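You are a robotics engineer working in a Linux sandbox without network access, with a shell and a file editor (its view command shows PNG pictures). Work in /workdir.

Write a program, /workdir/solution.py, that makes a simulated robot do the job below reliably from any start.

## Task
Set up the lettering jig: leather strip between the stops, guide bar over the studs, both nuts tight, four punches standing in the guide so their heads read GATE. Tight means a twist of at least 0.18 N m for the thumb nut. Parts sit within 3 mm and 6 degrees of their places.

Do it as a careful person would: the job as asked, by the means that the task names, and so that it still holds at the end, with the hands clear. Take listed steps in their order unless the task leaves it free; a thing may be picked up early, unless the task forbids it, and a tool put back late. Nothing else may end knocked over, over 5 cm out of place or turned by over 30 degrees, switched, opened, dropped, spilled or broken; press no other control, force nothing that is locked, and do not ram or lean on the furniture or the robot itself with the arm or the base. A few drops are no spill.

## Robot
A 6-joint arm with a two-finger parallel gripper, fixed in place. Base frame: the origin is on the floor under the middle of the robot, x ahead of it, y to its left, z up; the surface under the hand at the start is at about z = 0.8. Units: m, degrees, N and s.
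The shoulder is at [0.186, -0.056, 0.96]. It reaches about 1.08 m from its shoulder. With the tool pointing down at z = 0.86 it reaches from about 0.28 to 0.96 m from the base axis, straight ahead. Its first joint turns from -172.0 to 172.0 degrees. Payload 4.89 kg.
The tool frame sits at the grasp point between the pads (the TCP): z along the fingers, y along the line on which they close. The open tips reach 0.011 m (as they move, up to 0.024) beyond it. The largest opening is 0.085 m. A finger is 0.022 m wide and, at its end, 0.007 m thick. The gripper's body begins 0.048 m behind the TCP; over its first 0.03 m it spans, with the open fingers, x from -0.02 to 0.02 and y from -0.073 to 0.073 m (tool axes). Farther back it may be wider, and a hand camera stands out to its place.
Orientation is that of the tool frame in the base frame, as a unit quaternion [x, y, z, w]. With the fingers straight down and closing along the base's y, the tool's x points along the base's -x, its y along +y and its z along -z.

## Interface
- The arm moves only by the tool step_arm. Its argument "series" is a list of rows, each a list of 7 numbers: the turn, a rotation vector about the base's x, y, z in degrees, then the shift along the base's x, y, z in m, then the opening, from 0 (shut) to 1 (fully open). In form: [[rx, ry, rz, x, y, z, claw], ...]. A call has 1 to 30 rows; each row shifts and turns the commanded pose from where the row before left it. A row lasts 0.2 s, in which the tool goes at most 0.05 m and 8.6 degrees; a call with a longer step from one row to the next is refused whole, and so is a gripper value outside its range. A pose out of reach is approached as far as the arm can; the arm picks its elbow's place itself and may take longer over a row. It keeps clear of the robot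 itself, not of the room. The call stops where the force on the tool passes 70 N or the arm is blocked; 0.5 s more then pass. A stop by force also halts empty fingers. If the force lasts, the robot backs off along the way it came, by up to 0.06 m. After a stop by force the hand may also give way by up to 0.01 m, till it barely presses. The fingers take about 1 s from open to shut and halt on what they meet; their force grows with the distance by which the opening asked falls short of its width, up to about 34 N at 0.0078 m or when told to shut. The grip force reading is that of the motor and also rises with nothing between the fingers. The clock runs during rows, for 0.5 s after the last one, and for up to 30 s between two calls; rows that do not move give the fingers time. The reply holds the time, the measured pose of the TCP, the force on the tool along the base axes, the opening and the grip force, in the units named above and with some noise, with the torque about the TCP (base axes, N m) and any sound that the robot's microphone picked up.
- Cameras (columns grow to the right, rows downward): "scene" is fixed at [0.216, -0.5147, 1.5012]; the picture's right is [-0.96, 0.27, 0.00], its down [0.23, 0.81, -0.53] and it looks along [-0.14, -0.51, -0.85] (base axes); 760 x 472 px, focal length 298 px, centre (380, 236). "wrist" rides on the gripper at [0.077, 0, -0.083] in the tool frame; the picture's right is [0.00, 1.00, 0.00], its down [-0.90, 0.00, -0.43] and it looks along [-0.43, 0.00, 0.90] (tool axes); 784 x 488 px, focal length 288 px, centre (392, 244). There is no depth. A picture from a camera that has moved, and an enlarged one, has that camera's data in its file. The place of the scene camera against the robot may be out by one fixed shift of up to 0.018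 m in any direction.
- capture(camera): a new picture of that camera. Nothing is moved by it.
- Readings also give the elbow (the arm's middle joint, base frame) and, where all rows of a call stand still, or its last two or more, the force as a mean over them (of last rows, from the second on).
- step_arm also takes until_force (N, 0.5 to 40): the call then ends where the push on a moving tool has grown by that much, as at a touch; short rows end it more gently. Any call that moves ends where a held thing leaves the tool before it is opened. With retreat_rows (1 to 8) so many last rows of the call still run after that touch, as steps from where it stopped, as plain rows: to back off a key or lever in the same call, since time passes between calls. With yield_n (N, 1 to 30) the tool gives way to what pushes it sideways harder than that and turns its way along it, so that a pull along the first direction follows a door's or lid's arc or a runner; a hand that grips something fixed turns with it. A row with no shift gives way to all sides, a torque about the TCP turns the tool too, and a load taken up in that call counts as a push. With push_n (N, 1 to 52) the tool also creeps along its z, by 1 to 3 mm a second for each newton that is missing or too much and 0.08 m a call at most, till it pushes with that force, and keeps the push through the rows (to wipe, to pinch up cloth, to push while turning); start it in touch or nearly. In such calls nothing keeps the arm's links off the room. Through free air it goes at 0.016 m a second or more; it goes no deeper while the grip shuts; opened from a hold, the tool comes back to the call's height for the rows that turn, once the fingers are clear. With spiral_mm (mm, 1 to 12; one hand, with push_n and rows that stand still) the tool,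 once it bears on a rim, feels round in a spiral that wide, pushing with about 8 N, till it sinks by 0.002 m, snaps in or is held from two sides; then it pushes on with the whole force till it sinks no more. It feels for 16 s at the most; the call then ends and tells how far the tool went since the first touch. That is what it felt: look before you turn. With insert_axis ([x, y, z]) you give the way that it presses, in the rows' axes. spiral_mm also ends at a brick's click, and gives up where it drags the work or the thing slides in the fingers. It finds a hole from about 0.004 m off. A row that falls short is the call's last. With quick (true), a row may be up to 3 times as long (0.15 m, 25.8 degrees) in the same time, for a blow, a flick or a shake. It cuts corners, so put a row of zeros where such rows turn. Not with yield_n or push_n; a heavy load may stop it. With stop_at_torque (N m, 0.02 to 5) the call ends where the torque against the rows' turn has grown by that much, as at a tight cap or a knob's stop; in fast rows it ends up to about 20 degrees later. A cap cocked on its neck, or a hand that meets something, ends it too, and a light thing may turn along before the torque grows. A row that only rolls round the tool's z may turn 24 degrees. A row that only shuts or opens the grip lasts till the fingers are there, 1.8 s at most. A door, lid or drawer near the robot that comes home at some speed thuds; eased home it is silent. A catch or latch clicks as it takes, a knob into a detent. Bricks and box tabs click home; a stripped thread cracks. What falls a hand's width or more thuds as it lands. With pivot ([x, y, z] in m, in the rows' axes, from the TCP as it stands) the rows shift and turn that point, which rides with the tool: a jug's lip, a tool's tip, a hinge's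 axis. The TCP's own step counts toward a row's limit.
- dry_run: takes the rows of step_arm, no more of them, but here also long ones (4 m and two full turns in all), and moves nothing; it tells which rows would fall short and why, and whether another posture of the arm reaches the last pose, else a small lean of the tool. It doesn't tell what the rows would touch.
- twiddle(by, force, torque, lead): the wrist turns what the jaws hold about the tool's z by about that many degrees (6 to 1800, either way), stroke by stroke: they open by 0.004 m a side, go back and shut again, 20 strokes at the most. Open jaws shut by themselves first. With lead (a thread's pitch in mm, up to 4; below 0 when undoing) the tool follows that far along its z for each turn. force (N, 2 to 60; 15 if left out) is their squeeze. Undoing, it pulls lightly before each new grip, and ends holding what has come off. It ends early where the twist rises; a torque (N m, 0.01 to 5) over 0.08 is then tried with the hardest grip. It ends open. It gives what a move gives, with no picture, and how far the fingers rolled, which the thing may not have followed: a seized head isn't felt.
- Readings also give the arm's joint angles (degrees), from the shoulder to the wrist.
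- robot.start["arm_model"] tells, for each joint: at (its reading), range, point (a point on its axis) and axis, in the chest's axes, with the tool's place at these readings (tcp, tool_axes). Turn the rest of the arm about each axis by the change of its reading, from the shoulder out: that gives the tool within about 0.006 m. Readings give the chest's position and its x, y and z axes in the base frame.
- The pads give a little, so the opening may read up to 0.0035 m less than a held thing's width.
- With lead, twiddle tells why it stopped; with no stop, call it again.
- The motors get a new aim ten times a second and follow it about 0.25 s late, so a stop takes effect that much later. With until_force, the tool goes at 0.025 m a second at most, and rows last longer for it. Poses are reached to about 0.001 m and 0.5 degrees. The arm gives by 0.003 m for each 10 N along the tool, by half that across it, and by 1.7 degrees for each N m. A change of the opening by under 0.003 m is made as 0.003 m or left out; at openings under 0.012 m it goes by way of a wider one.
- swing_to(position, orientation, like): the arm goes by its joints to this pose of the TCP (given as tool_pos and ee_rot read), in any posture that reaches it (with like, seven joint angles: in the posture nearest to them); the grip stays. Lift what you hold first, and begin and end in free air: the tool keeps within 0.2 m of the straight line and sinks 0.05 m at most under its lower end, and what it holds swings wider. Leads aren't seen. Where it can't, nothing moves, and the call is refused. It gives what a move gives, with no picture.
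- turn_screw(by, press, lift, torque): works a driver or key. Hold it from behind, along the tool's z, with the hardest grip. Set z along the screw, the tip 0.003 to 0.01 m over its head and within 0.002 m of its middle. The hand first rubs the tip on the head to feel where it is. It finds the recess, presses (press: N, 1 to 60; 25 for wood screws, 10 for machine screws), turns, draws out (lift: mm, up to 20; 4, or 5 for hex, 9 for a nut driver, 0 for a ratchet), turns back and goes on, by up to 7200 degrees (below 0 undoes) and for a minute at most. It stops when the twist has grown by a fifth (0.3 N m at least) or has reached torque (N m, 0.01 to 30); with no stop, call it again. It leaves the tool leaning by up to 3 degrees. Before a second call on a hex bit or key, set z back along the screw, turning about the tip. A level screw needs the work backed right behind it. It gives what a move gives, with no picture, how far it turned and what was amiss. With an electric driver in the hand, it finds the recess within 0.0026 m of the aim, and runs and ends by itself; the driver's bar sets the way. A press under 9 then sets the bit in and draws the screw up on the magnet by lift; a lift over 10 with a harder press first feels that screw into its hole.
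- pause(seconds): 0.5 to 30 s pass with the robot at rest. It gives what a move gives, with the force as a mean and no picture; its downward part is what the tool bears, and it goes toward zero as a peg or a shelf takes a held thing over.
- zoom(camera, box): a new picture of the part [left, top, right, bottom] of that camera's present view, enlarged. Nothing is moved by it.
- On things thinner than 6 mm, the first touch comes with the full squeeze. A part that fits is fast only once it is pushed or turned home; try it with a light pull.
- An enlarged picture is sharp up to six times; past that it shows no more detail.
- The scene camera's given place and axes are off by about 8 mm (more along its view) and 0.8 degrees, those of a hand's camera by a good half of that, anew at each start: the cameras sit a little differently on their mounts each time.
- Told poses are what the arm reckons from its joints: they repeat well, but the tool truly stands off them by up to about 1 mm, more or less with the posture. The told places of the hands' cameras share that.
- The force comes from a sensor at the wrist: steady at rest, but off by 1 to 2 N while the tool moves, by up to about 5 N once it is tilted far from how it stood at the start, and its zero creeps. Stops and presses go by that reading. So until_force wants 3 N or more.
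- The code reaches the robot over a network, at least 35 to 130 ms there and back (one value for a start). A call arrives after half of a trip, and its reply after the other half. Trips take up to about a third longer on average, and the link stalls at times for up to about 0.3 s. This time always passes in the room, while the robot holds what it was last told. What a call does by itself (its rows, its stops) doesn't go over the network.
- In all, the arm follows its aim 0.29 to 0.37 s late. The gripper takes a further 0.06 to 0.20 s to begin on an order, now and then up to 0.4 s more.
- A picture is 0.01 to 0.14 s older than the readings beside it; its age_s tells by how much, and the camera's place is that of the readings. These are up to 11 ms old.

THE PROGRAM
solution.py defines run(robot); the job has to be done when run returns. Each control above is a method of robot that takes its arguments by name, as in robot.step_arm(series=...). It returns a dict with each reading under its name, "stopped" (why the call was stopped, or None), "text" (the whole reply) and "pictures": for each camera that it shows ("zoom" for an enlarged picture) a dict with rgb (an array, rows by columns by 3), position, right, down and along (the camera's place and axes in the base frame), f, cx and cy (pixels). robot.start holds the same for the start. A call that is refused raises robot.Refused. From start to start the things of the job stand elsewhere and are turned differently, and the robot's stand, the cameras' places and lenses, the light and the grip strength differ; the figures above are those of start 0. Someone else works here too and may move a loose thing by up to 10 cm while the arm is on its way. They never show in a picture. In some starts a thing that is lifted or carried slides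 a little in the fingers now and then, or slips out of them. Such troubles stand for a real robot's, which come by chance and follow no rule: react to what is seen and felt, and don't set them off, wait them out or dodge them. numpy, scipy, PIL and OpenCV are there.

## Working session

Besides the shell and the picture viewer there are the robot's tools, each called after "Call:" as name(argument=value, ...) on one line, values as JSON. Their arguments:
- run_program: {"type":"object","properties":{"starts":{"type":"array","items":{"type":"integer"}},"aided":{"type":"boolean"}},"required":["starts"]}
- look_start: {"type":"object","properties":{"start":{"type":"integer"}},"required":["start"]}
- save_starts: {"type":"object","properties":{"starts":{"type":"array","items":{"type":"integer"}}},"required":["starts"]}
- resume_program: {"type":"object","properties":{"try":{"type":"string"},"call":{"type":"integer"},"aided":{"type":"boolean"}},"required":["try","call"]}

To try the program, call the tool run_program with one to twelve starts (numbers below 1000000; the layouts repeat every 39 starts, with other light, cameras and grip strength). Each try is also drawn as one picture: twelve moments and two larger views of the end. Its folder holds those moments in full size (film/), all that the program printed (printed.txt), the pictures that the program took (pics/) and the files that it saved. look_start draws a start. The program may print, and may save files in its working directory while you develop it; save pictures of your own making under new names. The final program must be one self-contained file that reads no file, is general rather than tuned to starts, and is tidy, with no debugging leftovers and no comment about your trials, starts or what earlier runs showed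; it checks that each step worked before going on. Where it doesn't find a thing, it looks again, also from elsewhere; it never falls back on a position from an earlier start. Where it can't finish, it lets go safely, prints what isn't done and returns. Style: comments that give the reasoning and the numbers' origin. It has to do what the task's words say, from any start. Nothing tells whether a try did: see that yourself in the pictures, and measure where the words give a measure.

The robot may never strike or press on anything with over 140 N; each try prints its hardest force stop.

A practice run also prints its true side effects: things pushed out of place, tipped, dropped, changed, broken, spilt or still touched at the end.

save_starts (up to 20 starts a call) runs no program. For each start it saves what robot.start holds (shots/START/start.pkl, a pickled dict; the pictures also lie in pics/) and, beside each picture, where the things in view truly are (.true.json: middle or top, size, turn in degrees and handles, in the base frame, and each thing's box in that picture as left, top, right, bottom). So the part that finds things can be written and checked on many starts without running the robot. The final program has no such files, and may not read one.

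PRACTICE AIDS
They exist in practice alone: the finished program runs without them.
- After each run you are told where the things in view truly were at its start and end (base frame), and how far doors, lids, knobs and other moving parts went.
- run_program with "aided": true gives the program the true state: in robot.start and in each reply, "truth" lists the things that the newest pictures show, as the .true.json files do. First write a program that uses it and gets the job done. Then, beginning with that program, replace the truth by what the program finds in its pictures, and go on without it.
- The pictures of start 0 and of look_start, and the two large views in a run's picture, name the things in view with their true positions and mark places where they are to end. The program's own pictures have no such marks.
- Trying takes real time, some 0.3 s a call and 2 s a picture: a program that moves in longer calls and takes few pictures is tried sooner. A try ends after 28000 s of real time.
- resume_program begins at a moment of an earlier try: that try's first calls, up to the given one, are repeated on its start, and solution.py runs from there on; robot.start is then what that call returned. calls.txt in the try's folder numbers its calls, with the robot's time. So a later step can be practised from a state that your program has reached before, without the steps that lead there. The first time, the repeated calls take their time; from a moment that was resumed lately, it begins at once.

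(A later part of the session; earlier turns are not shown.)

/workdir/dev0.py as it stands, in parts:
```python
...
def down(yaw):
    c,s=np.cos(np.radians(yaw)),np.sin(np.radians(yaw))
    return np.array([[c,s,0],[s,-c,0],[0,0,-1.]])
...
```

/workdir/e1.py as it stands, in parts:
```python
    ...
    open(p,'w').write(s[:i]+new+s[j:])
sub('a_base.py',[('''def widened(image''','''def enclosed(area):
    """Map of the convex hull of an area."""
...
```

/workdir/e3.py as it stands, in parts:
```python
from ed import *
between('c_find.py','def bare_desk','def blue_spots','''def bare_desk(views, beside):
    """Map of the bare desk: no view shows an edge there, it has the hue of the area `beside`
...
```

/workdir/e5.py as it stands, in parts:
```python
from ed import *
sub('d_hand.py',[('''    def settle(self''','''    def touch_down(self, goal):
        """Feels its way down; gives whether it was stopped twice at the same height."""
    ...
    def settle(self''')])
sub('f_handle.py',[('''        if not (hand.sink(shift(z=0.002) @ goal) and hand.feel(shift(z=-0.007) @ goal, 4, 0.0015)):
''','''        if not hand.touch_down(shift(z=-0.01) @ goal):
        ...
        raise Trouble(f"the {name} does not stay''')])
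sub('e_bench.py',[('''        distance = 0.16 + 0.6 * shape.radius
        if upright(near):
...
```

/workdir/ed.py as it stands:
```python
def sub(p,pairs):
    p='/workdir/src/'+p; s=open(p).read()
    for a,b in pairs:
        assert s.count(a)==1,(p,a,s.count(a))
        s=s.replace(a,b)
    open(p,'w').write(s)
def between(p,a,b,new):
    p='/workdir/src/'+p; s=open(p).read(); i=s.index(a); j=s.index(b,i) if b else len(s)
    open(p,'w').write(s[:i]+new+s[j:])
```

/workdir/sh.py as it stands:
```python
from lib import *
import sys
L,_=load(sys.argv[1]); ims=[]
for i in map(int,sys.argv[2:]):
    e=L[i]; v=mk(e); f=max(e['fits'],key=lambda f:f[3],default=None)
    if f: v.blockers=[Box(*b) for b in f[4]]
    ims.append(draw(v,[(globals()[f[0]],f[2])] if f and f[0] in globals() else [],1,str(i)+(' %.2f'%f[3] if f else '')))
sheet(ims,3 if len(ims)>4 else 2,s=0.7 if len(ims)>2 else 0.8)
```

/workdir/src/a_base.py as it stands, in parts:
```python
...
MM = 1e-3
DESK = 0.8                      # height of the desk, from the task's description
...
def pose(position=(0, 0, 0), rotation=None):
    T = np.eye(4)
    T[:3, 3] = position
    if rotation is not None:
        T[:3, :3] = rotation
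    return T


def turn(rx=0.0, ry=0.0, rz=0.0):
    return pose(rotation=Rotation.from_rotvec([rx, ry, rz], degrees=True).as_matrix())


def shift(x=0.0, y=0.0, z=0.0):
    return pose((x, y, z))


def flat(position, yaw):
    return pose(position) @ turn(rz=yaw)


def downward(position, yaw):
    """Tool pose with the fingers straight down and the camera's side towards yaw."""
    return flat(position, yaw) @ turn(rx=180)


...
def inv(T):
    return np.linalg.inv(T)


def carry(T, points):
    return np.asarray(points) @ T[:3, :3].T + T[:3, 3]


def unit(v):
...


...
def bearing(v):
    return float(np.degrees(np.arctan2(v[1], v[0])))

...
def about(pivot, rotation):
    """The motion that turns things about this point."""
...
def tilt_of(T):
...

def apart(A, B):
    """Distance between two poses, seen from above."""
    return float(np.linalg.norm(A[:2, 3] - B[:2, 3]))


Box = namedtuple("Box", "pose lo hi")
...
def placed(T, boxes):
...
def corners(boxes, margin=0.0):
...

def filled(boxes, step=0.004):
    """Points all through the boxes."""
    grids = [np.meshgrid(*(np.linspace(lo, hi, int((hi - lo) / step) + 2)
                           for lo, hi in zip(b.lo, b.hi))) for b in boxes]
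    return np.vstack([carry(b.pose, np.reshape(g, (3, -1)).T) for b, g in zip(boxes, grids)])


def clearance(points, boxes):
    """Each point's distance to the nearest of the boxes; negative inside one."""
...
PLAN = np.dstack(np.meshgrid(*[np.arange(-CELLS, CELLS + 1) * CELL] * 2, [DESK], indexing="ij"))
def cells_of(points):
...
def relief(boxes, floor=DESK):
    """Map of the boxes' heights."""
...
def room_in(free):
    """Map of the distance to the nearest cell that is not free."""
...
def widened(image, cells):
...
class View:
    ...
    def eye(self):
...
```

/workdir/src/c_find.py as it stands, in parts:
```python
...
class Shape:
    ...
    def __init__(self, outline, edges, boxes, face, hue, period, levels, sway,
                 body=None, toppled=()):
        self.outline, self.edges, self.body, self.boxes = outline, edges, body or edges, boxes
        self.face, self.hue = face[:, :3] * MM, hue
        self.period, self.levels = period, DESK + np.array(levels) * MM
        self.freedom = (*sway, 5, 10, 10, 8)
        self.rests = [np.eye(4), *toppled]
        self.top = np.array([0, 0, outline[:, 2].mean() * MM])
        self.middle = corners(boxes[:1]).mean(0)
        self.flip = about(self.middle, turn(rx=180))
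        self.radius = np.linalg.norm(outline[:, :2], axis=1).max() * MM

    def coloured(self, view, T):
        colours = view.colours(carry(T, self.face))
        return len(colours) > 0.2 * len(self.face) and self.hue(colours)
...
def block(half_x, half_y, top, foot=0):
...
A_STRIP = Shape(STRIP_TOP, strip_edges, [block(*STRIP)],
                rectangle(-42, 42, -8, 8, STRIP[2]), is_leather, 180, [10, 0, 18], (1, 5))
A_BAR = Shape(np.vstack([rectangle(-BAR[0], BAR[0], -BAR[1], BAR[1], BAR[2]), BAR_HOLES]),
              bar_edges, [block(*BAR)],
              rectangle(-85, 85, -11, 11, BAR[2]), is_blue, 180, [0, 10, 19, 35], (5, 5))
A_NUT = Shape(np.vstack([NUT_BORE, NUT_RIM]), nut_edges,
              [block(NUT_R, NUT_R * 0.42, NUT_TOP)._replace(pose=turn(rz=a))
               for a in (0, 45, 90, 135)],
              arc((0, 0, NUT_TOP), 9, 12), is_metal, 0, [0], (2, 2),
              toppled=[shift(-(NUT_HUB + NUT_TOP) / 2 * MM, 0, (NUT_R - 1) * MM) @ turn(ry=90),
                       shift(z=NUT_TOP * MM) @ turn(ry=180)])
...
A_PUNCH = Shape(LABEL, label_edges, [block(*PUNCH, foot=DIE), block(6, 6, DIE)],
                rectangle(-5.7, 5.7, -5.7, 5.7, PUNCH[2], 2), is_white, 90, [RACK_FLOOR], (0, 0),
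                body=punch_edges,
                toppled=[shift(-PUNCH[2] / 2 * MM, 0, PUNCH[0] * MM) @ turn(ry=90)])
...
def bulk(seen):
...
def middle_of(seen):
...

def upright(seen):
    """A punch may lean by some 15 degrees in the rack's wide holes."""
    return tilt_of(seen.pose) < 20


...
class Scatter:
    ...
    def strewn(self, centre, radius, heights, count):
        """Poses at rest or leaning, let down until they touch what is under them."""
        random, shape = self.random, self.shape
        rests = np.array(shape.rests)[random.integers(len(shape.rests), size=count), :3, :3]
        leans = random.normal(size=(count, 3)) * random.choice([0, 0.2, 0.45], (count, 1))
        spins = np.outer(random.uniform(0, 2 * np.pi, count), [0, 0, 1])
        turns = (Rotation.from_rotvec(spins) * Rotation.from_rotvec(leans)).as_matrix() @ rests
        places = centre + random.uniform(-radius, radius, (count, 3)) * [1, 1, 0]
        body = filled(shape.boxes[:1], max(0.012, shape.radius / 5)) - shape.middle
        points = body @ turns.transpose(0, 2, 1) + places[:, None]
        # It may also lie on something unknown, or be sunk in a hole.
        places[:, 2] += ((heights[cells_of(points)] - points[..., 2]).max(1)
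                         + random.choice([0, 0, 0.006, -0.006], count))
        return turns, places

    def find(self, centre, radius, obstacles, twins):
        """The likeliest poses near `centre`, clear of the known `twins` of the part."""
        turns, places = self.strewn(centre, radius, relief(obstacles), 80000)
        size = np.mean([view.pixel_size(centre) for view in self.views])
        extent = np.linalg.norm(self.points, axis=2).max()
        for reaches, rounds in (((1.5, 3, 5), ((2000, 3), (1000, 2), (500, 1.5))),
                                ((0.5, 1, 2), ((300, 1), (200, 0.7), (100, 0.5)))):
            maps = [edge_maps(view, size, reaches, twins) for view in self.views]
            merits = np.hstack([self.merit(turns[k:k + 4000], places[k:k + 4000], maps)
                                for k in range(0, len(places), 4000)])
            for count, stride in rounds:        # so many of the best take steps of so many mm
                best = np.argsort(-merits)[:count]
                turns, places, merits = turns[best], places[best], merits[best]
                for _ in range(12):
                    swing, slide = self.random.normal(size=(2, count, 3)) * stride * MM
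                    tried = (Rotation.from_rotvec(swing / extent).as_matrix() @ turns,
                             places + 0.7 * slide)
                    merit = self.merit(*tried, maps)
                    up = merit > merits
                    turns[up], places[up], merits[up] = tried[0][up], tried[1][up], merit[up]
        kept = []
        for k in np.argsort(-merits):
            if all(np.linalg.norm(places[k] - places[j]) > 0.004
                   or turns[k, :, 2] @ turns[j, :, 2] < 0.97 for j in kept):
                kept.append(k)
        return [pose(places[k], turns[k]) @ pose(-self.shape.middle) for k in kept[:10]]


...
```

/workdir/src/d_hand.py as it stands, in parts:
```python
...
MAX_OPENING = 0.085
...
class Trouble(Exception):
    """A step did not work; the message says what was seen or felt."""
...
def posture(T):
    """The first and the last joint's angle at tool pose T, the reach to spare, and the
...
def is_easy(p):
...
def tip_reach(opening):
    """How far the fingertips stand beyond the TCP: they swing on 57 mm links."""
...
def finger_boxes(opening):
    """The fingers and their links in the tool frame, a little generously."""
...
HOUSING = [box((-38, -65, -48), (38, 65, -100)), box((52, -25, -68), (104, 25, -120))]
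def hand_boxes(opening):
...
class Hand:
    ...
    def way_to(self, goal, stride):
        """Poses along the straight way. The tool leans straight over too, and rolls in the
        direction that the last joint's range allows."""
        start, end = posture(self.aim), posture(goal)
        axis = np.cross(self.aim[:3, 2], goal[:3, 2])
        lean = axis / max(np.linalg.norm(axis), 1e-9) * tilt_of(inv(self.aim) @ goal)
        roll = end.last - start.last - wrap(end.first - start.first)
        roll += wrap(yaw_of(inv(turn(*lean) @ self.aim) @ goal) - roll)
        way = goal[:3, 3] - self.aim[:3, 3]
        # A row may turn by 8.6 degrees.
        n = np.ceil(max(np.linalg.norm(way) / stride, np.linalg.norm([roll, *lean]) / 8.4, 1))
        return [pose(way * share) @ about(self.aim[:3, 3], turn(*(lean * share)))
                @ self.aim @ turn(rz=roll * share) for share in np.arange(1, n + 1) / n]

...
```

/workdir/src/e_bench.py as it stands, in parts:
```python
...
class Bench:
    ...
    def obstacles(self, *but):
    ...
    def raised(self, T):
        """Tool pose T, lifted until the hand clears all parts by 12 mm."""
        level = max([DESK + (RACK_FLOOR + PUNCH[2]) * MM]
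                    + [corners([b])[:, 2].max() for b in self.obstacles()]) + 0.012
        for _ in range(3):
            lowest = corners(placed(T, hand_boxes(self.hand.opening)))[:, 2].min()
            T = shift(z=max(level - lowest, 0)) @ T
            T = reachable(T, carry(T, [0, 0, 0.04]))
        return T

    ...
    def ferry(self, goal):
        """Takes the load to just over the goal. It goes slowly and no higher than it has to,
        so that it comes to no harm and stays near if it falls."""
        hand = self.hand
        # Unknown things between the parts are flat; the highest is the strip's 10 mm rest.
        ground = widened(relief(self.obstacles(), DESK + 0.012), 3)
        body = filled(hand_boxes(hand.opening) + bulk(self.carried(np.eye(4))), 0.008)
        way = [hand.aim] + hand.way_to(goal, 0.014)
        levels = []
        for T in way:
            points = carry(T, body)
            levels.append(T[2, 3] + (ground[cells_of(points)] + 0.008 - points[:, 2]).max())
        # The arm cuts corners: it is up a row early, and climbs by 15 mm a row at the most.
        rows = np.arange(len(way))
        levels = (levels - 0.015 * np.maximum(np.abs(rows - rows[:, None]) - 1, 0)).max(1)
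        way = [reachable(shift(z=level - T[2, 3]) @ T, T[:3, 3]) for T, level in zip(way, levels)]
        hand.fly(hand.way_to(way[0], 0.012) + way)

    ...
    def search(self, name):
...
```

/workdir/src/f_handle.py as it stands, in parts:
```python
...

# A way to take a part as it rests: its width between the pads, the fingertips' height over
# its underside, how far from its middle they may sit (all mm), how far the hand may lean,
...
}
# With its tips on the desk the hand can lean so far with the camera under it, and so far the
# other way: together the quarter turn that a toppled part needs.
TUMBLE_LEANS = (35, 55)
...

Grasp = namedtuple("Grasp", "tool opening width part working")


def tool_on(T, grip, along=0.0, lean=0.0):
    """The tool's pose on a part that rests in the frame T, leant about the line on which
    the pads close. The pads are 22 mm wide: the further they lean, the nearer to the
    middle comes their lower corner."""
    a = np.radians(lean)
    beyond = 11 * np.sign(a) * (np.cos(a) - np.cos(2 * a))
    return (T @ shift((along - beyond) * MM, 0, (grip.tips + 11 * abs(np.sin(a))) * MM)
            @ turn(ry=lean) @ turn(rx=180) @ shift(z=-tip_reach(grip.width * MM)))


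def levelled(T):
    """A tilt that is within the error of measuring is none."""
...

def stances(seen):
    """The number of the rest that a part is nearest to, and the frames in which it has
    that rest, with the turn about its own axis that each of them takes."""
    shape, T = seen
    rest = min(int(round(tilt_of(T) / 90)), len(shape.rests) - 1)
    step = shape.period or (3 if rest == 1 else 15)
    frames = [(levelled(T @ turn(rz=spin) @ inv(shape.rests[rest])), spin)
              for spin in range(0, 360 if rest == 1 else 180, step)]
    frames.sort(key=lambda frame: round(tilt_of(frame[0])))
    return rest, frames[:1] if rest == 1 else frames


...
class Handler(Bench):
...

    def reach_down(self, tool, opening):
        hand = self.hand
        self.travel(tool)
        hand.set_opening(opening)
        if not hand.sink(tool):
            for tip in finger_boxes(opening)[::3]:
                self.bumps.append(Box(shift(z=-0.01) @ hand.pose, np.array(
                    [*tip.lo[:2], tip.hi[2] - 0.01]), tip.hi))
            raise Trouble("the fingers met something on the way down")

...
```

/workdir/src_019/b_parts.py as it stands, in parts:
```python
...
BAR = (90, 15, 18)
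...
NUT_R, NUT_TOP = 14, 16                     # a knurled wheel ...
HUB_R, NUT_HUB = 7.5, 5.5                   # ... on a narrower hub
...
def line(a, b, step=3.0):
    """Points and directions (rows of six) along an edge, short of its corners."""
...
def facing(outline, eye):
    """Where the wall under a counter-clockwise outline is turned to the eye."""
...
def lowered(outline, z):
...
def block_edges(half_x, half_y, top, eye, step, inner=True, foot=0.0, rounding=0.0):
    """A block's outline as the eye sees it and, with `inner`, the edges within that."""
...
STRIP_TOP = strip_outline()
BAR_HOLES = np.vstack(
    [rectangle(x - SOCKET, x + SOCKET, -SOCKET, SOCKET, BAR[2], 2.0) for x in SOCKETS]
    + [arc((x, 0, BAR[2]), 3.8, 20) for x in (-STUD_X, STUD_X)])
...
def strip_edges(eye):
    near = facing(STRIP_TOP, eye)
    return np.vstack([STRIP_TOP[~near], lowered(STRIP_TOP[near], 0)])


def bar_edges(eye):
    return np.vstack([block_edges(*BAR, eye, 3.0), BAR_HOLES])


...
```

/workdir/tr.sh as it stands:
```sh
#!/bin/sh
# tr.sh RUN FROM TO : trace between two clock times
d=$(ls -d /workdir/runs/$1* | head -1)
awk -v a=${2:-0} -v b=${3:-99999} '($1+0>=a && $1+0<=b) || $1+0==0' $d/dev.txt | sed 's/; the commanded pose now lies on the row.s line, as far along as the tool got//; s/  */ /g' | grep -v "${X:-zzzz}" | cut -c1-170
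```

View /workdir/v/a.png

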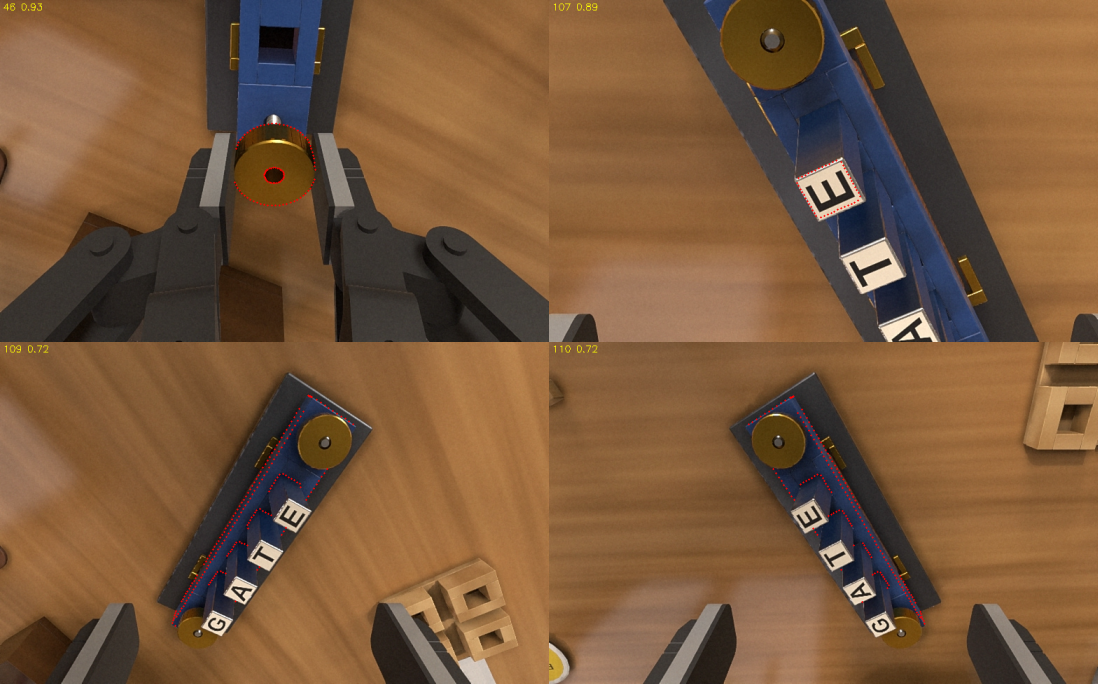

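```bash
cd /workdir && cat runs/02[0-7]_*/dev.txt runs/01[89]_*/dev.txt | grep refit | sed 's/.*\] \([a-z_]*\) \[.*\] s/\1 /' | sort | awk '$2<0.7' | tr '\n' ';'; echo; X='letter' ./tr.sh 027_start54 715 870;  X='letter' ./tr.sh 027_start55 575 660
```

```text
jig_edges 0.35 66;jig_edges 0.52 66;jig_edges 0.56 81;jig_edges 0.59 200;jig_edges 0.60 202;jig_edges 0.67 195;jig_edges 0.67 201;jig_edges 0.67 79;jig_edges 0.68 83;
 717.5 stop: the twist at the wrist rose to the torque asked for [602.7 -532.9 866.1 y-173.3 t179.8] [-0.1, -0.8, 0.6] w41.0
 717.5 twiddle [720. 0.3 1.1] (0.3, 8.0) 2 [602.7 -532.9 866.1 y-173.3 t179.8] -61.2
 741.3 stop: the twist at the wrist rose to the torque asked for [455.2 -525.8 866.2 y168.3 t179.9] [-0.2, -0.9, 0.4] w42.6
 741.3 twiddle [720. 0.3 1.1] (0.3, 20.0) 2 [455.2 -525.8 866.2 y168.3 t179.9] -53.1
 748.4 meas [59, 60] A_JIG OK [529.2 -529.8 799.7 y-2.8 t0.0] s0.86 365 d0.4
 748.4 == stand_punch G
 752.7 meas [61, 62] A_BAR OK [529.8 -530.0 819.4 y-3.1 t0.1] s0.94 606 d0.3
 758.1 meas [63, 64] A_PUNCH OK [688.7 -580.1 805.2 y-178.4 t0.0] s0.99 96 d0.3
 768.1 took G [ 0. 0. 0. -0.5 0. -54.6] w14.1 [-51.71 -53.31 58.66] o26 
 772.9 stop: r2: touch [567.4 -531.7 915.2 y176.8 t179.5] [-0.1, -0.5, -0.8] w14.1
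 774.0 held 65 [ 0. 0. 0. -0.5 0. -54.6] [0.16] 0.48
 774.0 refit [65] bar_edges [ 0. 0. -0. -0.1 -0.1 0. ] s0.98 83
 776.5 stop: r5: touch [568.4 -532.5 913.6 y176.8 t179.5] [-0.6, -1.2, 0.7] w14.1
 779.7 stop: r3: touch [568.3 -531.0 913.1 y176.8 t179.9] [-0.2, -0.8, -0.2] w14.1
 780.9 held 66 [ 0. 0. 0. -0.5 0. -54.6] [0.2] 0.45
 780.9 refit [66] bar_edges [ 0. -0. 0. -0.1 0.1 0. ] s0.98 82
 783.2 stop: r4: touch [567.8 -532.0 913.0 y176.8 t179.8] [-0.6, -0.8, 0.3] w14.1
 786.4 stop: r3: touch [569.1 -532.4 913.1 y176.8 t179.6] [-0.6, -1.2, 1.1] w14.1
 787.6 held 67 [ -0. 14.1 0. -15.2 0.2 -57.2] [0.16] 0.63
 787.6 refit [67] bar_edges [ 0. -0. 0. 0.1 -0.1 0. ] s0.98 85
 789.8 stop: r4: touch [569.2 -531.0 915.4 y177.1 t175.3] [-1.2, -0.4, -1.5] w14.1
 789.8 !! it does not go into its place ['stand_punch', 'insert'] [569.2 -531.0 915.4 y177.1 t175.3]
 789.8 > park [579.6 -531.7 857.1 y177.1 t9.4]
 789.8 > set_down [504.0 -440.0 800.0 y150.0 t0.0] [579.6 -531.7 857.1 y177.1 t9.4]
 793.1 held 68 [ -0. 14.1 0. -15.2 0.2 -57.2] [0.28] 0.4
 797.6 stop: r9: touch [503.2 -439.6 865.4 y149.7 t166.1] [-0.8, -0.3, 0.2] w14.1
 798.8 stop: r3: touch [503.1 -439.5 865.3 y149.7 t166.1] [-1.1, -0.2, 0.3] w14.1
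 798.8 > let_go [503.8 -440.2 806.1 y149.8 t0.2]
 807.9 meas [69, 70] A_JIG OK [529.4 -530.0 800.2 y-2.7 t0.0] s0.85 376 d0.3
 807.9 == stand_punch G
 812.2 meas [71, 72] A_BAR OK [529.8 -530.1 818.8 y-3.1 t0.1] s0.94 597 d0.1
 817.0 meas [73, 74] A_PUNCH NO [532.3 -456.3 756.6 y150.3 t0.0] s0.64 96 d32.7
 817.0 search G
 817.0 rummage G [ 0.5 -0.44 0.84]
 827.1 fallen [75, 76, 77] A_PUNCH OK [540.1 -460.9 806.6 y21.1 t90.5] s0.82 630
 827.1 fallen [75, 76, 77] A_PUNCH OK [540.1 -460.9 806.7 y19.8 t90.5] s0.82 630
 827.1 fallen [75, 76, 77] A_PUNCH OK [538.9 -462.3 809.2 y-119.1 t90.4] s0.70 630
 827.1 fallen [75, 76, 77] A_PUNCH OK [540.2 -461.0 806.8 y56.3 t90.2] s0.82 630
 827.1 fallen [75, 76, 77] A_PUNCH OK [484.7 -433.6 802.2 y59.0 t86.6] s0.69 608
 827.1 fallen [75, 76, 77] A_PUNCH OK [539.8 -462.0 806.9 y55.0 t89.2] s0.78 571
 839.0 fallen [78, 79, 80] A_PUNCH OK [486.2 -429.8 806.3 y-80.4 t89.8] s0.87 630
 862.8 took G [ 127.3 0. -127.3 29.8 -0. -19.9] w14.1 [-56.73 -26.61 285.81] o26 AUX
 862.8 > park [486.4 -429.5 806.5 y75.0 t90.1]
 862.8 > set_down [379.0 -431.8 807.0 y15.0 t90.0] [486.4 -429.5 806.5 y75.0 t90.1]
 866.7 held 84 [-124.9 0.6 129.5 28.9 0.3 -21.6] [0.92] 0.92
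 595.1 stop: the twist at the wrist rose to the torque asked for [331.3 592.1 866.0 y-140.1 t179.9] [0.3, -0.3, 0.1] w42.0
 595.1 twiddle [295.57 0.3 1.1 ] (0.3, 248.0) 4 [331.3 592.1 866.0 y-140.1 t179.9] 13.6
 595.1 !! the first nut sticks on its way down ['run_down'] [331.3 592.1 866.0 y-140.1 t179.9]
 601.8 meas [67, 68] A_JIG OK [341.7 665.3 799.1 y81.8 t0.0] s0.93 366 d0.3
 606.5 meas [69, 70] A_NUT OK [331.4 591.7 837.4 y56.6 t0.6] s0.97 212 d0.0
 606.5 offset [0.4 1.25 0. 0.62]
 611.2 meas [71, 72] A_NUT OK [352.3 738.3 838.5 y58.1 t0.6] s0.95 212 d0.2
 611.2 offset [0.2 2.35 0. 0.56]
 611.2 == run_down second nut
 611.2 offset [0.2 2.35 0. 0.56]
 656.5 twiddle [344.27 0.3 1.1 ] (0.0, 344.0) 5 [352.2 738.9 866.4 y149.3 t179.6] 89.4
```

```bash
cd /workdir && python3 sh.py 027_start54 63 65 66 68; X='letter' ./tr.sh 027_start55 400 596 | grep -v stop:
```

```text
 404.8 held 60 [ -0.9 0.1 180. 0.1 0.2 -28.5] [0.95] 0.95
 404.8 refit [60] jig_edges [ 0. 0. 0. 0.4 -0.3 0. ] s0.89 67
 407.0 hover [ 0. -0.1 -0.1 0.1 -0.1 -12.5]
 409.1 lowered True gap 1.2 [ 0.1 -0.2 -0.1 -0.2 0.2 -1.2]
 409.1 > let_go [352.7 739.1 843.9 y58.8 t0.2]
 417.5 meas [61, 62] A_JIG OK [341.6 665.2 799.2 y81.8 t0.0] s0.93 366 d0.6
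 417.5 offset [0.45 1.87 0. 0.65]
 422.1 meas [63, 64] A_NUT OK [352.4 738.4 843.1 y58.1 t0.2] s0.95 212 d0.8
 422.1 offset [0.23 6.86 0. 0.25]
 422.1 == run_down second nut
 422.1 offset [0.23 6.86 0. 0.25]
 488.2 twiddle [900. 0.3 1.1] (0.0, 900.0) 6 [352.4 738.3 870.1 y133.9 t179.1] 105.0
 549.2 twiddle [900. 0.3 1.1] (0.0, 900.0) 6 [352.5 738.4 869.0 y134.0 t179.6] 104.8
 558.3 meas [65, 66] A_JIG OK [341.5 665.3 798.9 y81.7 t0.0] s0.92 366 d0.2
 558.3 offset [0.69 2.2 0. 0.65]
 558.3 == run_down first nut
 558.3 offset [0.69 2.2 0. 0.65]
 595.1 twiddle [295.57 0.3 1.1 ] (0.3, 248.0) 4 [331.3 592.1 866.0 y-140.1 t179.9] 13.6
 595.1 !! the first nut sticks on its way down ['run_down'] [331.3 592.1 866.0 y-140.1 t179.9]
```

View /workdir/v/a.png

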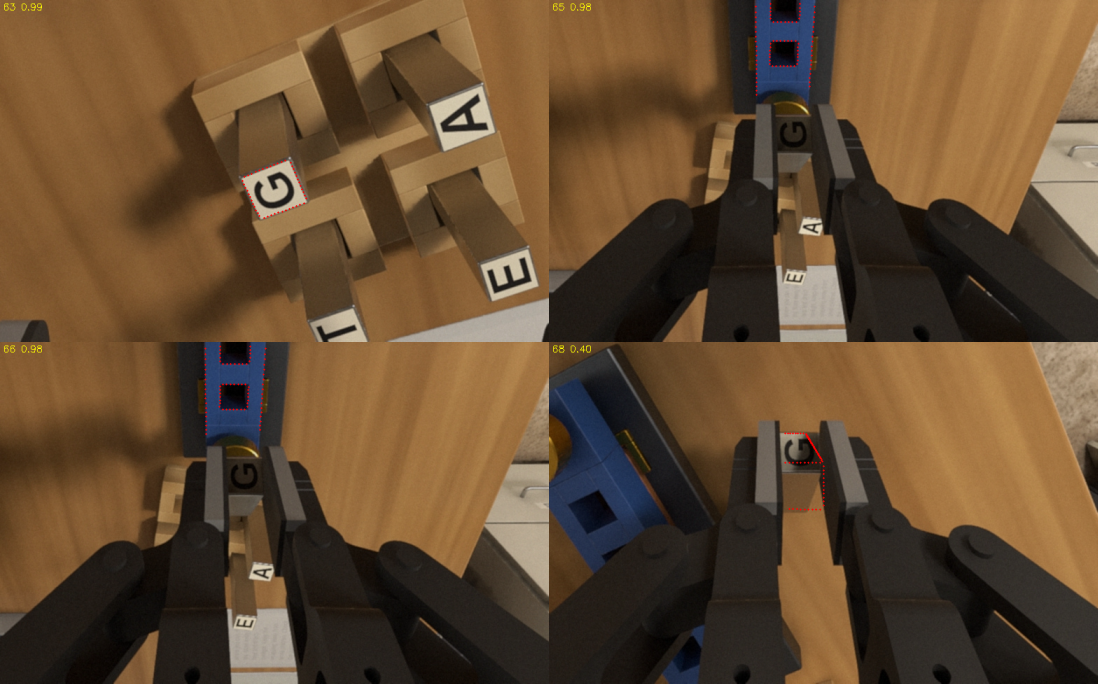

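```bash
cd /workdir && awk '$0 ~ /76[0-9]\.[0-9] s|77[0-3]\.[0-9] s/' runs/027_start54/calls.txt | cut -c1-1500 | head -12; head -5 runs/027_start54/calls.txt | cut -c1-300; grep -n "A_PUNCH" runs/027_start54/dev.txt | cut -c1-120
```

```text
261 761.4 s step_arm
262 763.1 s step_arm
263 765.0 s step_arm
264 766.5 s step_arm
265 768.1 s step_arm
266 771.7 s step_arm
267 772.9 s step_arm
1 3.9 s step_arm
2 4.0 s capture
3 4.8 s zoom
4 6.7 s step_arm
5 6.9 s zoom
11:  23.9   meas [11] A_PUNCH OK [688.8 -579.9 805.0 y1.6 t0.0] s0.98 48 d0.8
13:  23.9   meas [12] A_PUNCH OK [688.5 -531.9 805.0 y1.7 t0.0] s0.99 48 d0.3
15:  23.9   meas [13] A_PUNCH OK [737.9 -578.7 805.0 y1.4 t0.0] s0.96 48 d0.3
17:  23.9   meas [14] A_PUNCH OK [736.7 -530.6 805.0 y1.5 t0.0] s0.98 48 d0.3
108: 758.1   meas [63, 64] A_PUNCH OK [688.7 -580.1 805.2 y-178.4 t0.0] s0.99 96 d0.3
133: 817.0   meas [73, 74] A_PUNCH NO [532.3 -456.3 756.6 y150.3 t0.0] s0.64 96 d32.7
136: 827.1   fallen [75, 76, 77] A_PUNCH OK [540.1 -460.9 806.6 y21.1 t90.5] s0.82 630
137: 827.1   fallen [75, 76, 77] A_PUNCH OK [540.1 -460.9 806.7 y19.8 t90.5] s0.82 630
138: 827.1   fallen [75, 76, 77] A_PUNCH OK [538.9 -462.3 809.2 y-119.1 t90.4] s0.70 630
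139: 827.1   fallen [75, 76, 77] A_PUNCH OK [540.2 -461.0 806.8 y56.3 t90.2] s0.82 630
140: 827.1   fallen [75, 76, 77] A_PUNCH OK [484.7 -433.6 802.2 y59.0 t86.6] s0.69 608
141: 827.1   fallen [75, 76, 77] A_PUNCH OK [539.8 -462.0 806.9 y55.0 t89.2] s0.78 571
142: 839.0   fallen [78, 79, 80] A_PUNCH OK [486.2 -429.8 806.3 y-80.4 t89.8] s0.87 630
150: 886.1   fallen [85, 86, 87] A_PUNCH OK [437.6 -416.2 806.6 y-81.9 t89.9] s0.85 630
160: 929.3   meas [91, 92] A_PUNCH OK [408.1 -423.6 801.9 y-164.6 t0.1] s0.99 96 d0.2
173: 974.2   meas [96, 97] A_PUNCH OK [569.1 -532.7 819.6 y176.9 t0.0] s0.99 96 d4.4
178: 984.9   meas [100, 101] A_PUNCH OK [668.5 -520.7 805.1 y167.5 t0.0] s0.99 96 d22.9
188:1024.7   meas [105, 106] A_PUNCH OK [542.5 -531.3 819.9 y176.9 t0.1] s0.98 96 d2.3
194:1035.4   meas [109, 110] A_PUNCH OK [704.6 -577.8 806.0 y167.4 t0.0] s0.99 96 d0.5
204:1079.3   meas [114, 115] A_PUNCH OK [516.4 -528.3 821.1 y177.0 t0.0] s0.96 96 d2.3
222:1125.4   meas [121, 122] A_PUNCH OK [516.9 -528.2 820.1 y176.9 t0.0] s0.92 96 d4.5
229:1136.1   meas [125, 126] A_PUNCH OK [715.4 -531.3 804.6 y166.9 t0.0] s0.98 96 d0.2
238:1175.1   meas [130, 131] A_PUNCH OK [490.2 -528.1 819.7 y176.9 t0.0] s0.99 96 d0.4
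```

```bash
cd /workdir && grep "took\|held" runs/027_start54/dev.txt | sed 's/  */ /g' | cut -c1-100; python3 - <<'E'
import glob,re
import numpy as np
for f in sorted(glob.glob('/workdir/runs/0[12]*/dev.txt')):
    t=None;out=[]
    for l in open(f):
        m=re.search(r'took (.*?) \[(.*?)\]',l)
        if m: t=(m[1],np.array(m[2].split(),float)); continue
        m=re.search(r'held \d+ \[(.*?)\].* ([\d.]+)$',l)
        if m and t is not None:
            h=np.array(m[1].split(),float)
            if len(h)==6 and len(t[1])==6:
                d=h-t[1]
                if (np.abs(d[3:]).max()>2.2 or abs(d[1])>3) and abs(t[1][0])<10 or float(m[2])<0.7: out.append(f"{t[0]} ry{d[1]:.0f} x{d[3]:.1f} z{d[5]:.1f} s{m[2]}")
            t=None
    if out: print(f.split('/')[-2],out)
E
```

```text
 60.3 took strip [ -0. 0. -180. 0.5 -0. -23. ] w30.8 [-76.58 -81.88 391.69] o43 
 67.7 held 21 [ 1.1 -0.1 -179.7 0.2 1. -23.4] [0.93] 0.93
 105.0 took bar [ 0. 0. -180. -0.1 -0. -28.1] w30.0 [-47.56 -23.22 241.86] o42 
 109.8 held 28 [ -0.5 -0. 179.9 0.3 0.8 -28.2] [0.94] 0.94
 146.0 took first nut [ 0. -0. 0. -0.2 -0. -28.7] w25.8 [-70.62 3.67 177.89] o39 
 150.6 held 35 [ -0.1 -0.3 -0. 0. 0.5 -28.7] [0.92] 0.92
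 325.3 took second nut [ -0. 0. -0. -0.6 -0. -28.9] w28.1 [-73.81 1.15 305.75] o39 
 331.5 held 46 [ -0.2 -0.6 -0. -0.4 0.6 -28.6] [0.87] 0.87
 768.1 took G [ 0. 0. 0. -0.5 0. -54.6] w14.1 [-51.71 -53.31 58.66] o26 
 774.0 held 65 [ 0. 0. 0. -0.5 0. -54.6] [0.16] 0.48
 780.9 held 66 [ 0. 0. 0. -0.5 0. -54.6] [0.2] 0.45
 787.6 held 67 [ -0. 14.1 0. -15.2 0.2 -57.2] [0.16] 0.63
 793.1 held 68 [ -0. 14.1 0. -15.2 0.2 -57.2] [0.28] 0.4
 862.8 took G [ 127.3 0. -127.3 29.8 -0. -19.9] w14.1 [-56.73 -26.61 285.81] o26 AUX
 866.7 held 84 [-124.9 0.6 129.5 28.9 0.3 -21.6] [0.92] 0.92
 909.2 took G [ 54.1 0. -171.7 14.2 -0. -49.9] w14.1 [-89.34 65.26 425.46] o26 AUX
 913.2 held 90 [ 58.9 -0.3 -170. 13.8 0.3 -49.8] [0.83] 0.83
 938.6 took G [ 0. 0. -0. -0.5 -0. -54. ] w14.1 [-64.73 -80.16 363.62] o26 
 944.6 held 93 [ 0. -2.2 -0. -4.1 0.1 -62.4] [0.69] 0.77
 959.5 stop: r5: it sank and bears again, or is held from two sides [565.6 -532.0 874.7 y176.8 t176.
 959.5 push: e first touch: [0.0022, 0.0003, -0.0178] chest position: [-0.0002, -0.0002, 0.9599] che
 996.3 took A [ 0. -0. -0. 0.3 -0. -55.1] w14.1 [-50.19 -37.71 112.91] o26 
1002.9 held 102 [ -0. -1.6 -0. -1.9 -0.1 -58.8] [0.77] 0.84
1047.0 took T [ 0. 0. 0. -0.2 -0. -55.5] w14.1 [-50.78 -38.18 48.42] o26 
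1054.2 held 111 [ 0.2 -2.7 0. -1.5 0. -60.5] [0.72] 0.82
1094.6 took T [ 0. 0. 0. -0.3 -0. -54.5] w14.1 [-60.24 -57.22 210.88] o26 
1100.0 held 118 [ 0.1 -3.2 0. -4.1 -0.1 -63.2] [0.68] 0.81
1111.0 stop: r5: it sank and bears again, or is held from two sides [512.8 -529.6 875.8 y176.8 t175.
1111.0 push: e first touch: [0.003, -0.0004, -0.0177] chest position: [-0.0002, -0.0002, 0.9599] che
1147.3 took E [ 0. -0. -0. 0.6 0. -55. ] w14.1 [-48.17 -35.12 70.47] o26 
1155.1 held 127 [ -0.6 -0.6 -0. 0.1 0.5 -55.4] [0.75] 0.78
012_start41 ['bar ry-0 x0.1 z-3.2 s0.96']
018_start51 ['bar ry1 x0.2 z-3.1 s0.96']
019_start49 ['first nut ry-355 x0.6 z-1.1 s0.75']
026_start10 ['first nut ry-3 x0.0 z-1.1 s0.88']
026_start24 ['A ry1 x-4.9 z-5.0 s0.86']
026_start50 ['A ry1 x-5.9 z-5.5 s0.94']
027_start54 ['G ry0 x0.0 z0.0 s0.48', 'G ry-2 x-3.6 z-8.4 s0.77', 'A ry-2 x-2.2 z-3.7 s0.84', 'T ry-3 x-1.3 z-5.0 s0.82', 'T ry-3 x-3.8 z-8.7 s0.81']
027_start60 ['G ry6 x-9.3 z-3.1 s0.91']
```

```bash
cd /workdir && cp -r src src_027 && cat > /tmp/e.py <<'E'
from ed import *
sub('a_base.py',[('''def apart(A, B):''','''def swing(a, b):
    """Rotation vector of the shortest turn from direction a to direction b."""
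    axis = np.cross(a, b)
    sine = np.linalg.norm(axis)
    return axis / max(sine, 1e-9) * np.degrees(np.arctan2(sine, np.dot(a, b)))


def apart(A, B):'''),
('''def filled(boxes, step=0.004):''','''def lowest(boxes):
    return corners(boxes)[:, 2].min()


def filled(boxes, step=0.004):''')])
sub('b_parts.py',[('''    near = facing(STRIP_TOP, eye)
''','''    near = facing(STRIP_TOP, eye) == (eye[2] > 0)
'''),
('''    return np.vstack([block_edges(*BAR, eye, 3.0), BAR_HOLES])
''','''    holes = lowered(BAR_HOLES, BAR[2] * (eye[2] > 0))
    return np.vstack([block_edges(*BAR, eye, 3.0)] + [holes] * int(abs(unit(eye)[2]) > 0.2))
''')])
sub('c_find.py',[('''        self.radius = np.linalg.norm(outline[:, :2], axis=1).max() * MM
''','''        self.radius = np.linalg.norm(outline[:, :2], axis=1).max() * MM
        # One for each pair of opposite faces.
        self.normals = np.array([(0, 0, 1), *map(heading, range(0, 180, 90 if period else 15))])
'''),
('''def upright(seen):''','''def normals_of(seen):
    return seen.shape.normals @ seen.pose[:3, :3].T


def upright(seen):'''),
('''        rests = np.array(shape.rests)[random.integers(len(shape.rests), size=count), :3, :3]
''','''        rests = random.choice(2 * shape.rests + [turn(rx=90)], count)[:, :3, :3]
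'''),
('''                    swing, slide = self.random.normal(size=(2, count, 3)) * stride * MM
                    tried = (Rotation.from_rotvec(swing / extent).as_matrix() @ turns,''','''                    sway, slide = self.random.normal(size=(2, count, 3)) * stride * MM
                    tried = (Rotation.from_rotvec(sway / extent).as_matrix() @ turns,''')])
sub('d_hand.py',[('''        axis = np.cross(self.aim[:3, 2], goal[:3, 2])
        lean = axis / max(np.linalg.norm(axis), 1e-9) * tilt_of(inv(self.aim) @ goal)
''','''        lean = swing(self.aim[:3, 2], goal[:3, 2])
''')])
sub('e_bench.py',[('''            lowest = corners(placed(T, hand_boxes(self.hand.opening)))[:, 2].min()
            T = shift(z=max(level - lowest, 0)) @ T
''','''            T = shift(z=max(level - lowest(placed(T, hand_boxes(self.hand.opening))), 0)) @ T
'''),
('''        ground = widened(relief(self.obstacles(), DESK + 0.012), 3)
''','''        # The load may slide down by 10 mm in the fingers, and still has to clear them.
        ground = widened(relief(self.obstacles(), DESK + 0.01), 3) + 0.016
'''),
('''(ground[cells_of(points)] + 0.008 - points[:, 2])''','''(ground[cells_of(points)] - points[:, 2])''')])

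between('f_handle.py','# A way to take a part as it rests','# With its tips on the desk','''# The grip in which an upright part fits between the stops, nuts and punches: its width between
# the pads, the fingertips' height over its underside, how far from its middle they may sit
# (all mm), and how far the hand may lean.
Grip = namedtuple("Grip", "width tips offsets lean", defaults=((0,), 0))
GRIPS = {A_STRIP: Grip(31, -1.5, (0, 12, -12, 25, -25)),
         A_BAR: Grip(30, 4, (0, 12, -12, 25, -25, 40, -40)),
         A_NUT: Grip(27, 4.5),
         A_PUNCH: Grip(14, 30, lean=25)}
''')
between('f_handle.py','Grasp = namedtuple','def tool_on','''# `part` is the part's pose; a working grasp is one in which it can go to its seat.
Grasp = namedtuple("Grasp", "tool width part working slack", defaults=(0.012,))


''')
between('f_handle.py','def stances(seen):','    def reach_down','''def stance(seen):
    """The number of the rest that a part is nearest to, and the frame in which it has that rest.
    A punch that leans far counts as lying, for it may be head down."""
    shape, T = seen
    rest = min(round(tilt_of(T) / 90), len(shape.rests) - 1)
    if shape is A_PUNCH:
        rest = int(not upright(seen))
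    spins = range(0, 360, shape.period or 3) if rest == 1 else [0]
    return rest, min((T @ turn(rz=spin) @ inv(shape.rests[rest]) for spin in spins), key=tilt_of)


def working_grasps(seen):
    """The ways to take a part in its grip, each with a cost for its offset and lean."""
    grip = GRIPS[seen.shape]
    for spin, along, lean in itertools.product(
            range(0, 360, 180 if seen.shape.period else 15) if upright(seen) else (),
            grip.offsets, range(-grip.lean, grip.lean + 1, 5)):
        tool = tool_on(levelled(seen.pose) @ turn(rz=spin), grip, along, lean)
        yield (0.1 * abs(along) + 0.15 * abs(lean) + 0.05 * (180 - tilt_of(tool)),
               Grasp(tool, grip.width * MM, levelled(seen.pose), True))


def pinches(seen):
    """The ways to take a part that lies anyhow, with pads that close along a level line.
    It costs where they bite little, sit far from its middle or stand askew to its faces."""
    body, normals = filled(seen.shape.boxes, 0.002), normals_of(seen)
    if seen.shape is A_NUT:
        body = body[np.hypot(*body.T[:2]) / MM < np.where(body[:, 2] / MM > NUT_HUB, NUT_R, HUB_R)]
    body = carry(seen.pose, body)
    yaws = {round(bearing(side * n)) for n in normals if abs(n[2]) < 0.9 for side in (1, -1)}
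    for yaw, lean in itertools.product(yaws, range(-30, 31, 10)):
        frame = downward(middle_of(seen), yaw) @ turn(ry=lean)
        x, y, z = carry(inv(frame), body).T / MM
        _, askew, aslant = np.degrees(np.arccos(np.abs(normals @ frame[:3, :3]).max(0).clip(0, 1)))
        width, stride = np.ptp(y) * MM, max(np.ptp(x) / 14, 4)
        for along in np.arange(-7, 8) * stride if width < MAX_OPENING - 0.012 else ():
            # How deep the tips must go to get to the outermost points on both sides.
            depth = max(np.min(z + 0.5 * np.abs(x - along), initial=np.inf,
                               where=flank & (np.abs(x - along) < 7))
                        for flank in (y < y.min() + 0.7, y > y.max() - 0.7))
            for bite, risk in ((11, 0), (8, 2), (5, 5), (3, 10)) if depth < np.inf else ():
                tool = frame @ shift(along * MM, 0, (depth + bite) * MM - tip_reach(width))
                yield (risk + 0.2 * abs(along) + 0.2 * askew + 0.08 * (abs(lean) + aslant)
                       + 100 * width, Grasp(tool, width, seen.pose, False))


def squeezed(seen, across, width):
    """A part between pads that have closed to this width: as it lay, or with a face turned
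    square to them. Gives that pose and by how much the width then misses."""
    turns = sorted((swing(n * np.copysign(1, n @ across), across) for n in normals_of(seen)),
                   key=np.linalg.norm)
    poses = [about(middle_of(seen), turn(*by)) @ seen.pose for by in [np.zeros(3)] + turns
             if np.linalg.norm(by) < 70]
    misses = np.array([abs(np.ptp(corners(placed(T, seen.shape.boxes)) @ across) - width)
                       for T in poses])
    least = np.argmax(misses < misses.min() + MM)
    return poses[least], misses[least]


class Clearing:
    """Rates places on the desk for letting go of a part with the tool at `release` from the
    place and, if it is toppled, for turning it over there. A place is a level frame; the
    hand leans along its x."""

    HAND = filled(hand_boxes(0.04), 0.02)
    JOINT = filled([block(60, 60, -60, -65)], 0.02)     # the underside of a wrist joint

    def __init__(self, seen, release, obstacles, desk):
        heights = relief(obstacles, DESK - 0.012)
        self.ground, self.low = widened(heights, 3) + 0.008, desk.low
        rest, _ = stance(seen)
        self.tools = [tool_on(np.eye(4), Grip(27, 1), 0, lean)
                      for lean in (TUMBLE_LEANS[0], -TUMBLE_LEANS[1]) if rest]
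        self.footprint = filled(placed(seen.shape.rests[rest], seen.shape.boxes), 0.02)
        bare = desk.bare & (heights < DESK)
        if release is None:     # it lies on the desk, and the map may show it
            bare |= (room_in(relief(bulk(seen)) < DESK + MM) < 0.02) & (heights < DESK)
        else:
            self.tools.append(release)
        # The fingers want 4 cm beside the part. Within 9 cm of the edge it could fall off,
        # and from 21 cm back on, the hand comes near the machines and pencils.
        self.costs = (0.04 / room_in(bare).clip(MM, 0.04) + 2 * 0.09 / desk.depth.clip(MM, 0.09)
                      + 40 * (desk.depth - 0.21).clip(0)
                      + np.linalg.norm(PLAN - middle_of(seen), axis=2))

    def cost(self, place):
        cost = self.costs[cells_of(carry(place, self.footprint))].max()
        for tool in place @ self.tools:
            p = posture(tool)
            for points in carry(tool, self.HAND), (p.wrist[:, None] + self.JOINT).reshape(-1, 3):
                cells = cells_of(points)
                cost += 1 - self.low[cells].mean() + 20 * (points[:, 2] < self.ground[cells]).any()
            # With over half a metre to spare the arm is folded against the robot's stand.
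            cost += 20 * (not is_easy(p) or p.spare > 0.5) + 0.1 * max(abs(p.first) - 102, 0)
            cost += 0.0005 * abs(p.last) + 0.005 * max(abs(p.last) - 120, 0)
        return cost

    def best(self):
        spots, floors = PLAN[::4, ::4].reshape(-1, 3), self.costs[::4, ::4].ravel()
        best = np.inf, None
        for k in np.argsort(floors)[:400]:
            for yaw in range(0, 360, 15) if floors[k] < best[0] else ():
                place = flat(spots[k], yaw)
                best = min(best, (self.cost(place), place), key=lambda choice: choice[0])
        return best[1]


class Handler(Bench):
    """Takes parts up, stands them upright and puts them in their seats."""

    def __init__(self, robot):
        super().__init__(robot)
        self.bumps = []         # (a part's middle, a box where the fingertips met something by it)
        self.shunned = []       # boxes on the desk where something has gone wrong
        self.width = None       # of the load, between the pads

    def choose_grasp(self, name, seat=None):
        """The grasp with the most room for the hand, the least lean and an easy wrist;
        if it can be, one in which the part can go to its `seat`."""
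        seen = self.where[name]
        near = [b for b in self.obstacles() if apart(b.pose, seen.pose) < 0.25]
        near += [b for at, b in self.bumps if np.linalg.norm(at - middle_of(seen)) < 0.005]
        # Tips that reach a little too deep stop on the desk in good time.
        near.append(Box(np.eye(4), np.array([-2, -2, 0]), np.array([2, 2, DESK - 0.005])))
        choices = [(cost + 0.3 * (12 - slack) + 14 * (not grasp.working),
                    grasp._replace(slack=slack * MM))
                   for cost, grasp in (*working_grasps(seen), *pinches(seen)) for slack in (12, 7)]
        hands, best = {}, (np.inf, None)
        for cost, grasp in sorted(choices, key=lambda choice: choice[0]):
            if cost > best[0]:
                break
            postures = [posture(grasp.tool), posture(shift(z=0.02) @ grasp.tool)]
            if seat is not None and grasp.working:
                postures.append(posture(shift(z=0.03) @ seat @ inv(grasp.part) @ grasp.tool))
            if not all(map(is_easy, postures)):
                continue
            opening = round(grasp.width + grasp.slack, 3)
            if opening not in hands:
                hands[opening] = np.vstack([filled(finger_boxes(opening), 0.005),
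                                            filled(HOUSING, 0.015)])
            crowded = (3 - clearance(carry(grasp.tool, hands[opening]), near) / MM).clip(0)
            wrist = max(abs(p.last) for p in postures)
            cost += (3 * crowded.max() + 0.1 * crowded.sum()
                     + 0.02 * wrist + 0.1 * max(wrist - 90, 0))
            if cost < best[0]:
                best = cost, grasp
        if best[1] is None:
            raise Trouble(f"the {name} is out of reach")
        return best[1]

''')
E
python3 /tmp/e.py 2>&1 || (cp /tmp/e.py ./_e.py && python3 _e.py); sed -n '/def reach_down/,/def check_load/p' src/f_handle.py | head -5; cat t35.py t44.py
```

```text
    def reach_down(self, tool, opening):
        hand = self.hand
        self.travel(tool)
        hand.set_opening(opening)
        if not hand.sink(tool):
from lib import *
import time,sys
print(PLAN.shape,PLAN[350,351],cells_of(PLAN[100,200]))
D=pickle.load(open('v/drops.pkl','rb')); prev={}; racks={}
for k,(d,name,c,es,known,t) in enumerate(D):
    t0=time.time(); shape=SHAPES[name]
    b=Handler.__new__(Handler); b.load=None; b.bumps=[]
    b.rack=racks.setdefault(d,{l:known[l][1] for l in WORD if l in known})
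    b.where={n:Seen(SHAPES[n],P) for n,(s,P) in known.items()}; b.where.update(prev.setdefault(d,{}))
    views=[mk(e).behind(b.obstacles()) for e in es]
    tw=[x for s in b.twins(name) for x in bulk(s)]
    fits=sorted(filter(None,[measure_fallen(views,shape,T) for T in Scatter(views,shape).find(c,0.1,b.obstacles(),tw)]),key=lambda f:-f[0])
    if not fits: print(k,name,'NONE'); continue
    s,seen=fits[0]; err=np.linalg.norm(middle_of(seen)-t['centre'])*1e3; other=[f[0] for f in fits if np.linalg.norm(middle_of(f[1])-t['centre'])>.008]
    prev[d][name]=b.where[name]=seen; t1=time.time()
    g=b.choose_grasp(name); pts=carry(g.tool,filled(finger_boxes(g.opening)))
    print(k,name[:3],t['tilt'],'%.0f err %.1f s %.2f'%(tilt_of(seen.pose),err,s),'o%.2f'%other[0] if other else '','| w%.0f o%.0f lean %.0f clr %.1f'%(g.width*1e3,g.opening*1e3,180-tilt_of(g.tool),clearance(pts,b.obstacles(name)).min()*1e3),'W' if g.working else '','%.0f+%.1fs'%(t1-t0,time.time()-t1),flush=True)
from lib import *
import time
class Fake:
    class Refused(Exception): pass
    def __init__(s):
        s.start=pickle.load(open('shots/24/start.pkl','rb')); s.T=pose(s.start['tool_pos'],Rotation.from_quat(s.start['ee_rot']).as_matrix()); s.path=[]; s.w=.085
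    def step_arm(s,series,until_force=None,**k):
        st=None
        for r in series:
            assert np.linalg.norm(r[:3])<=8.6 and np.linalg.norm(r[3:6])<=.05,r
            s.T=pose(r[3:6])@about(s.T[:3,3],turn(*r[:3]))@s.T; s.path.append(s.T); s.w=max(r[6]*.085,s.width)
            if until_force and s.job.load and corners(bulk(s.job.carried(s.T)))[:,2].min()<DESK-.003: st='touch';break
        return dict(tool_pos=s.T[:3,3],ee_rot=Rotation.from_matrix(s.T[:3,:3]).as_quat(),grip_width=s.w,stopped=st,text='')
ims=[]
for d in sorted(glob.glob('runs/025*')):
    desk,_,where,rack=pickle.load(open(d+'/survey.pkl','rb')); bare,low=desk[:2]
    bare|=(room_in(relief(bulk(Seen(A_BAR,where['bar'])))<DESK+MM)<.025)&(desk[2]>.01); where['bar']=where['jig']@shift(z=.019); where['strip']=where['jig']@shift(z=.015)
    im=np.zeros((701,701,3),np.uint8); im[low]=(60,60,120); im[bare]=(200,150,90); px=lambda p:(int(p[1]/CELL+CELLS),int(p[0]/CELL+CELLS))
    for name,rest in (('first nut',2),('A',1),('bar',0)):
        r=Fake(); job=r.job=Job(r); job.desk,job.rack=Desk(*desk),rack; job.where={k:Seen(SHAPES[k],T) for k,T in where.items()}
        im[relief(job.obstacles())>DESK+.001]=255
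        r.width=GRIPS[SHAPES[name]][rest][0].width*MM
        job.locate=lambda n:job.where[n]; job.check_load=lambda:None; job.find_head=lambda n:None
        job.where[name]=Seen(SHAPES[name],where['jig']@shift(z=.019)@turn(rz=70)@SHAPES[name].rests[rest])
        t=time.time()
        if rest: job.fetch(name); p=job.carried(r.T).pose
        else: job.set_aside(name); p=job.where[name].pose
        P=np.array([posture(T)[:3] for T in r.path[5:]])
        print(d[-2:],name,'%.1fs'%(time.time()-t),ps(p),len(P),P.min(0),P.max(0),'%.3f'%min(posture(T).wrist[:,2].min() for T in r.path))
        for T in r.path:
            if tilt_of(T)<150:
                for w in posture(T).wrist: cv2.circle(im,px(w),1,(255,0,0) if rest==2 else (0,255,0),-1)
        cv2.circle(im,px(p[:3,3]),4,[(0,0,255),(0,255,0),(255,0,0)][rest],-1)
    ims.append(cv2.getRectSubPix(im,(320,320),px(where['jig'][:3,3]*.8)))
sheet(ims,4)
```

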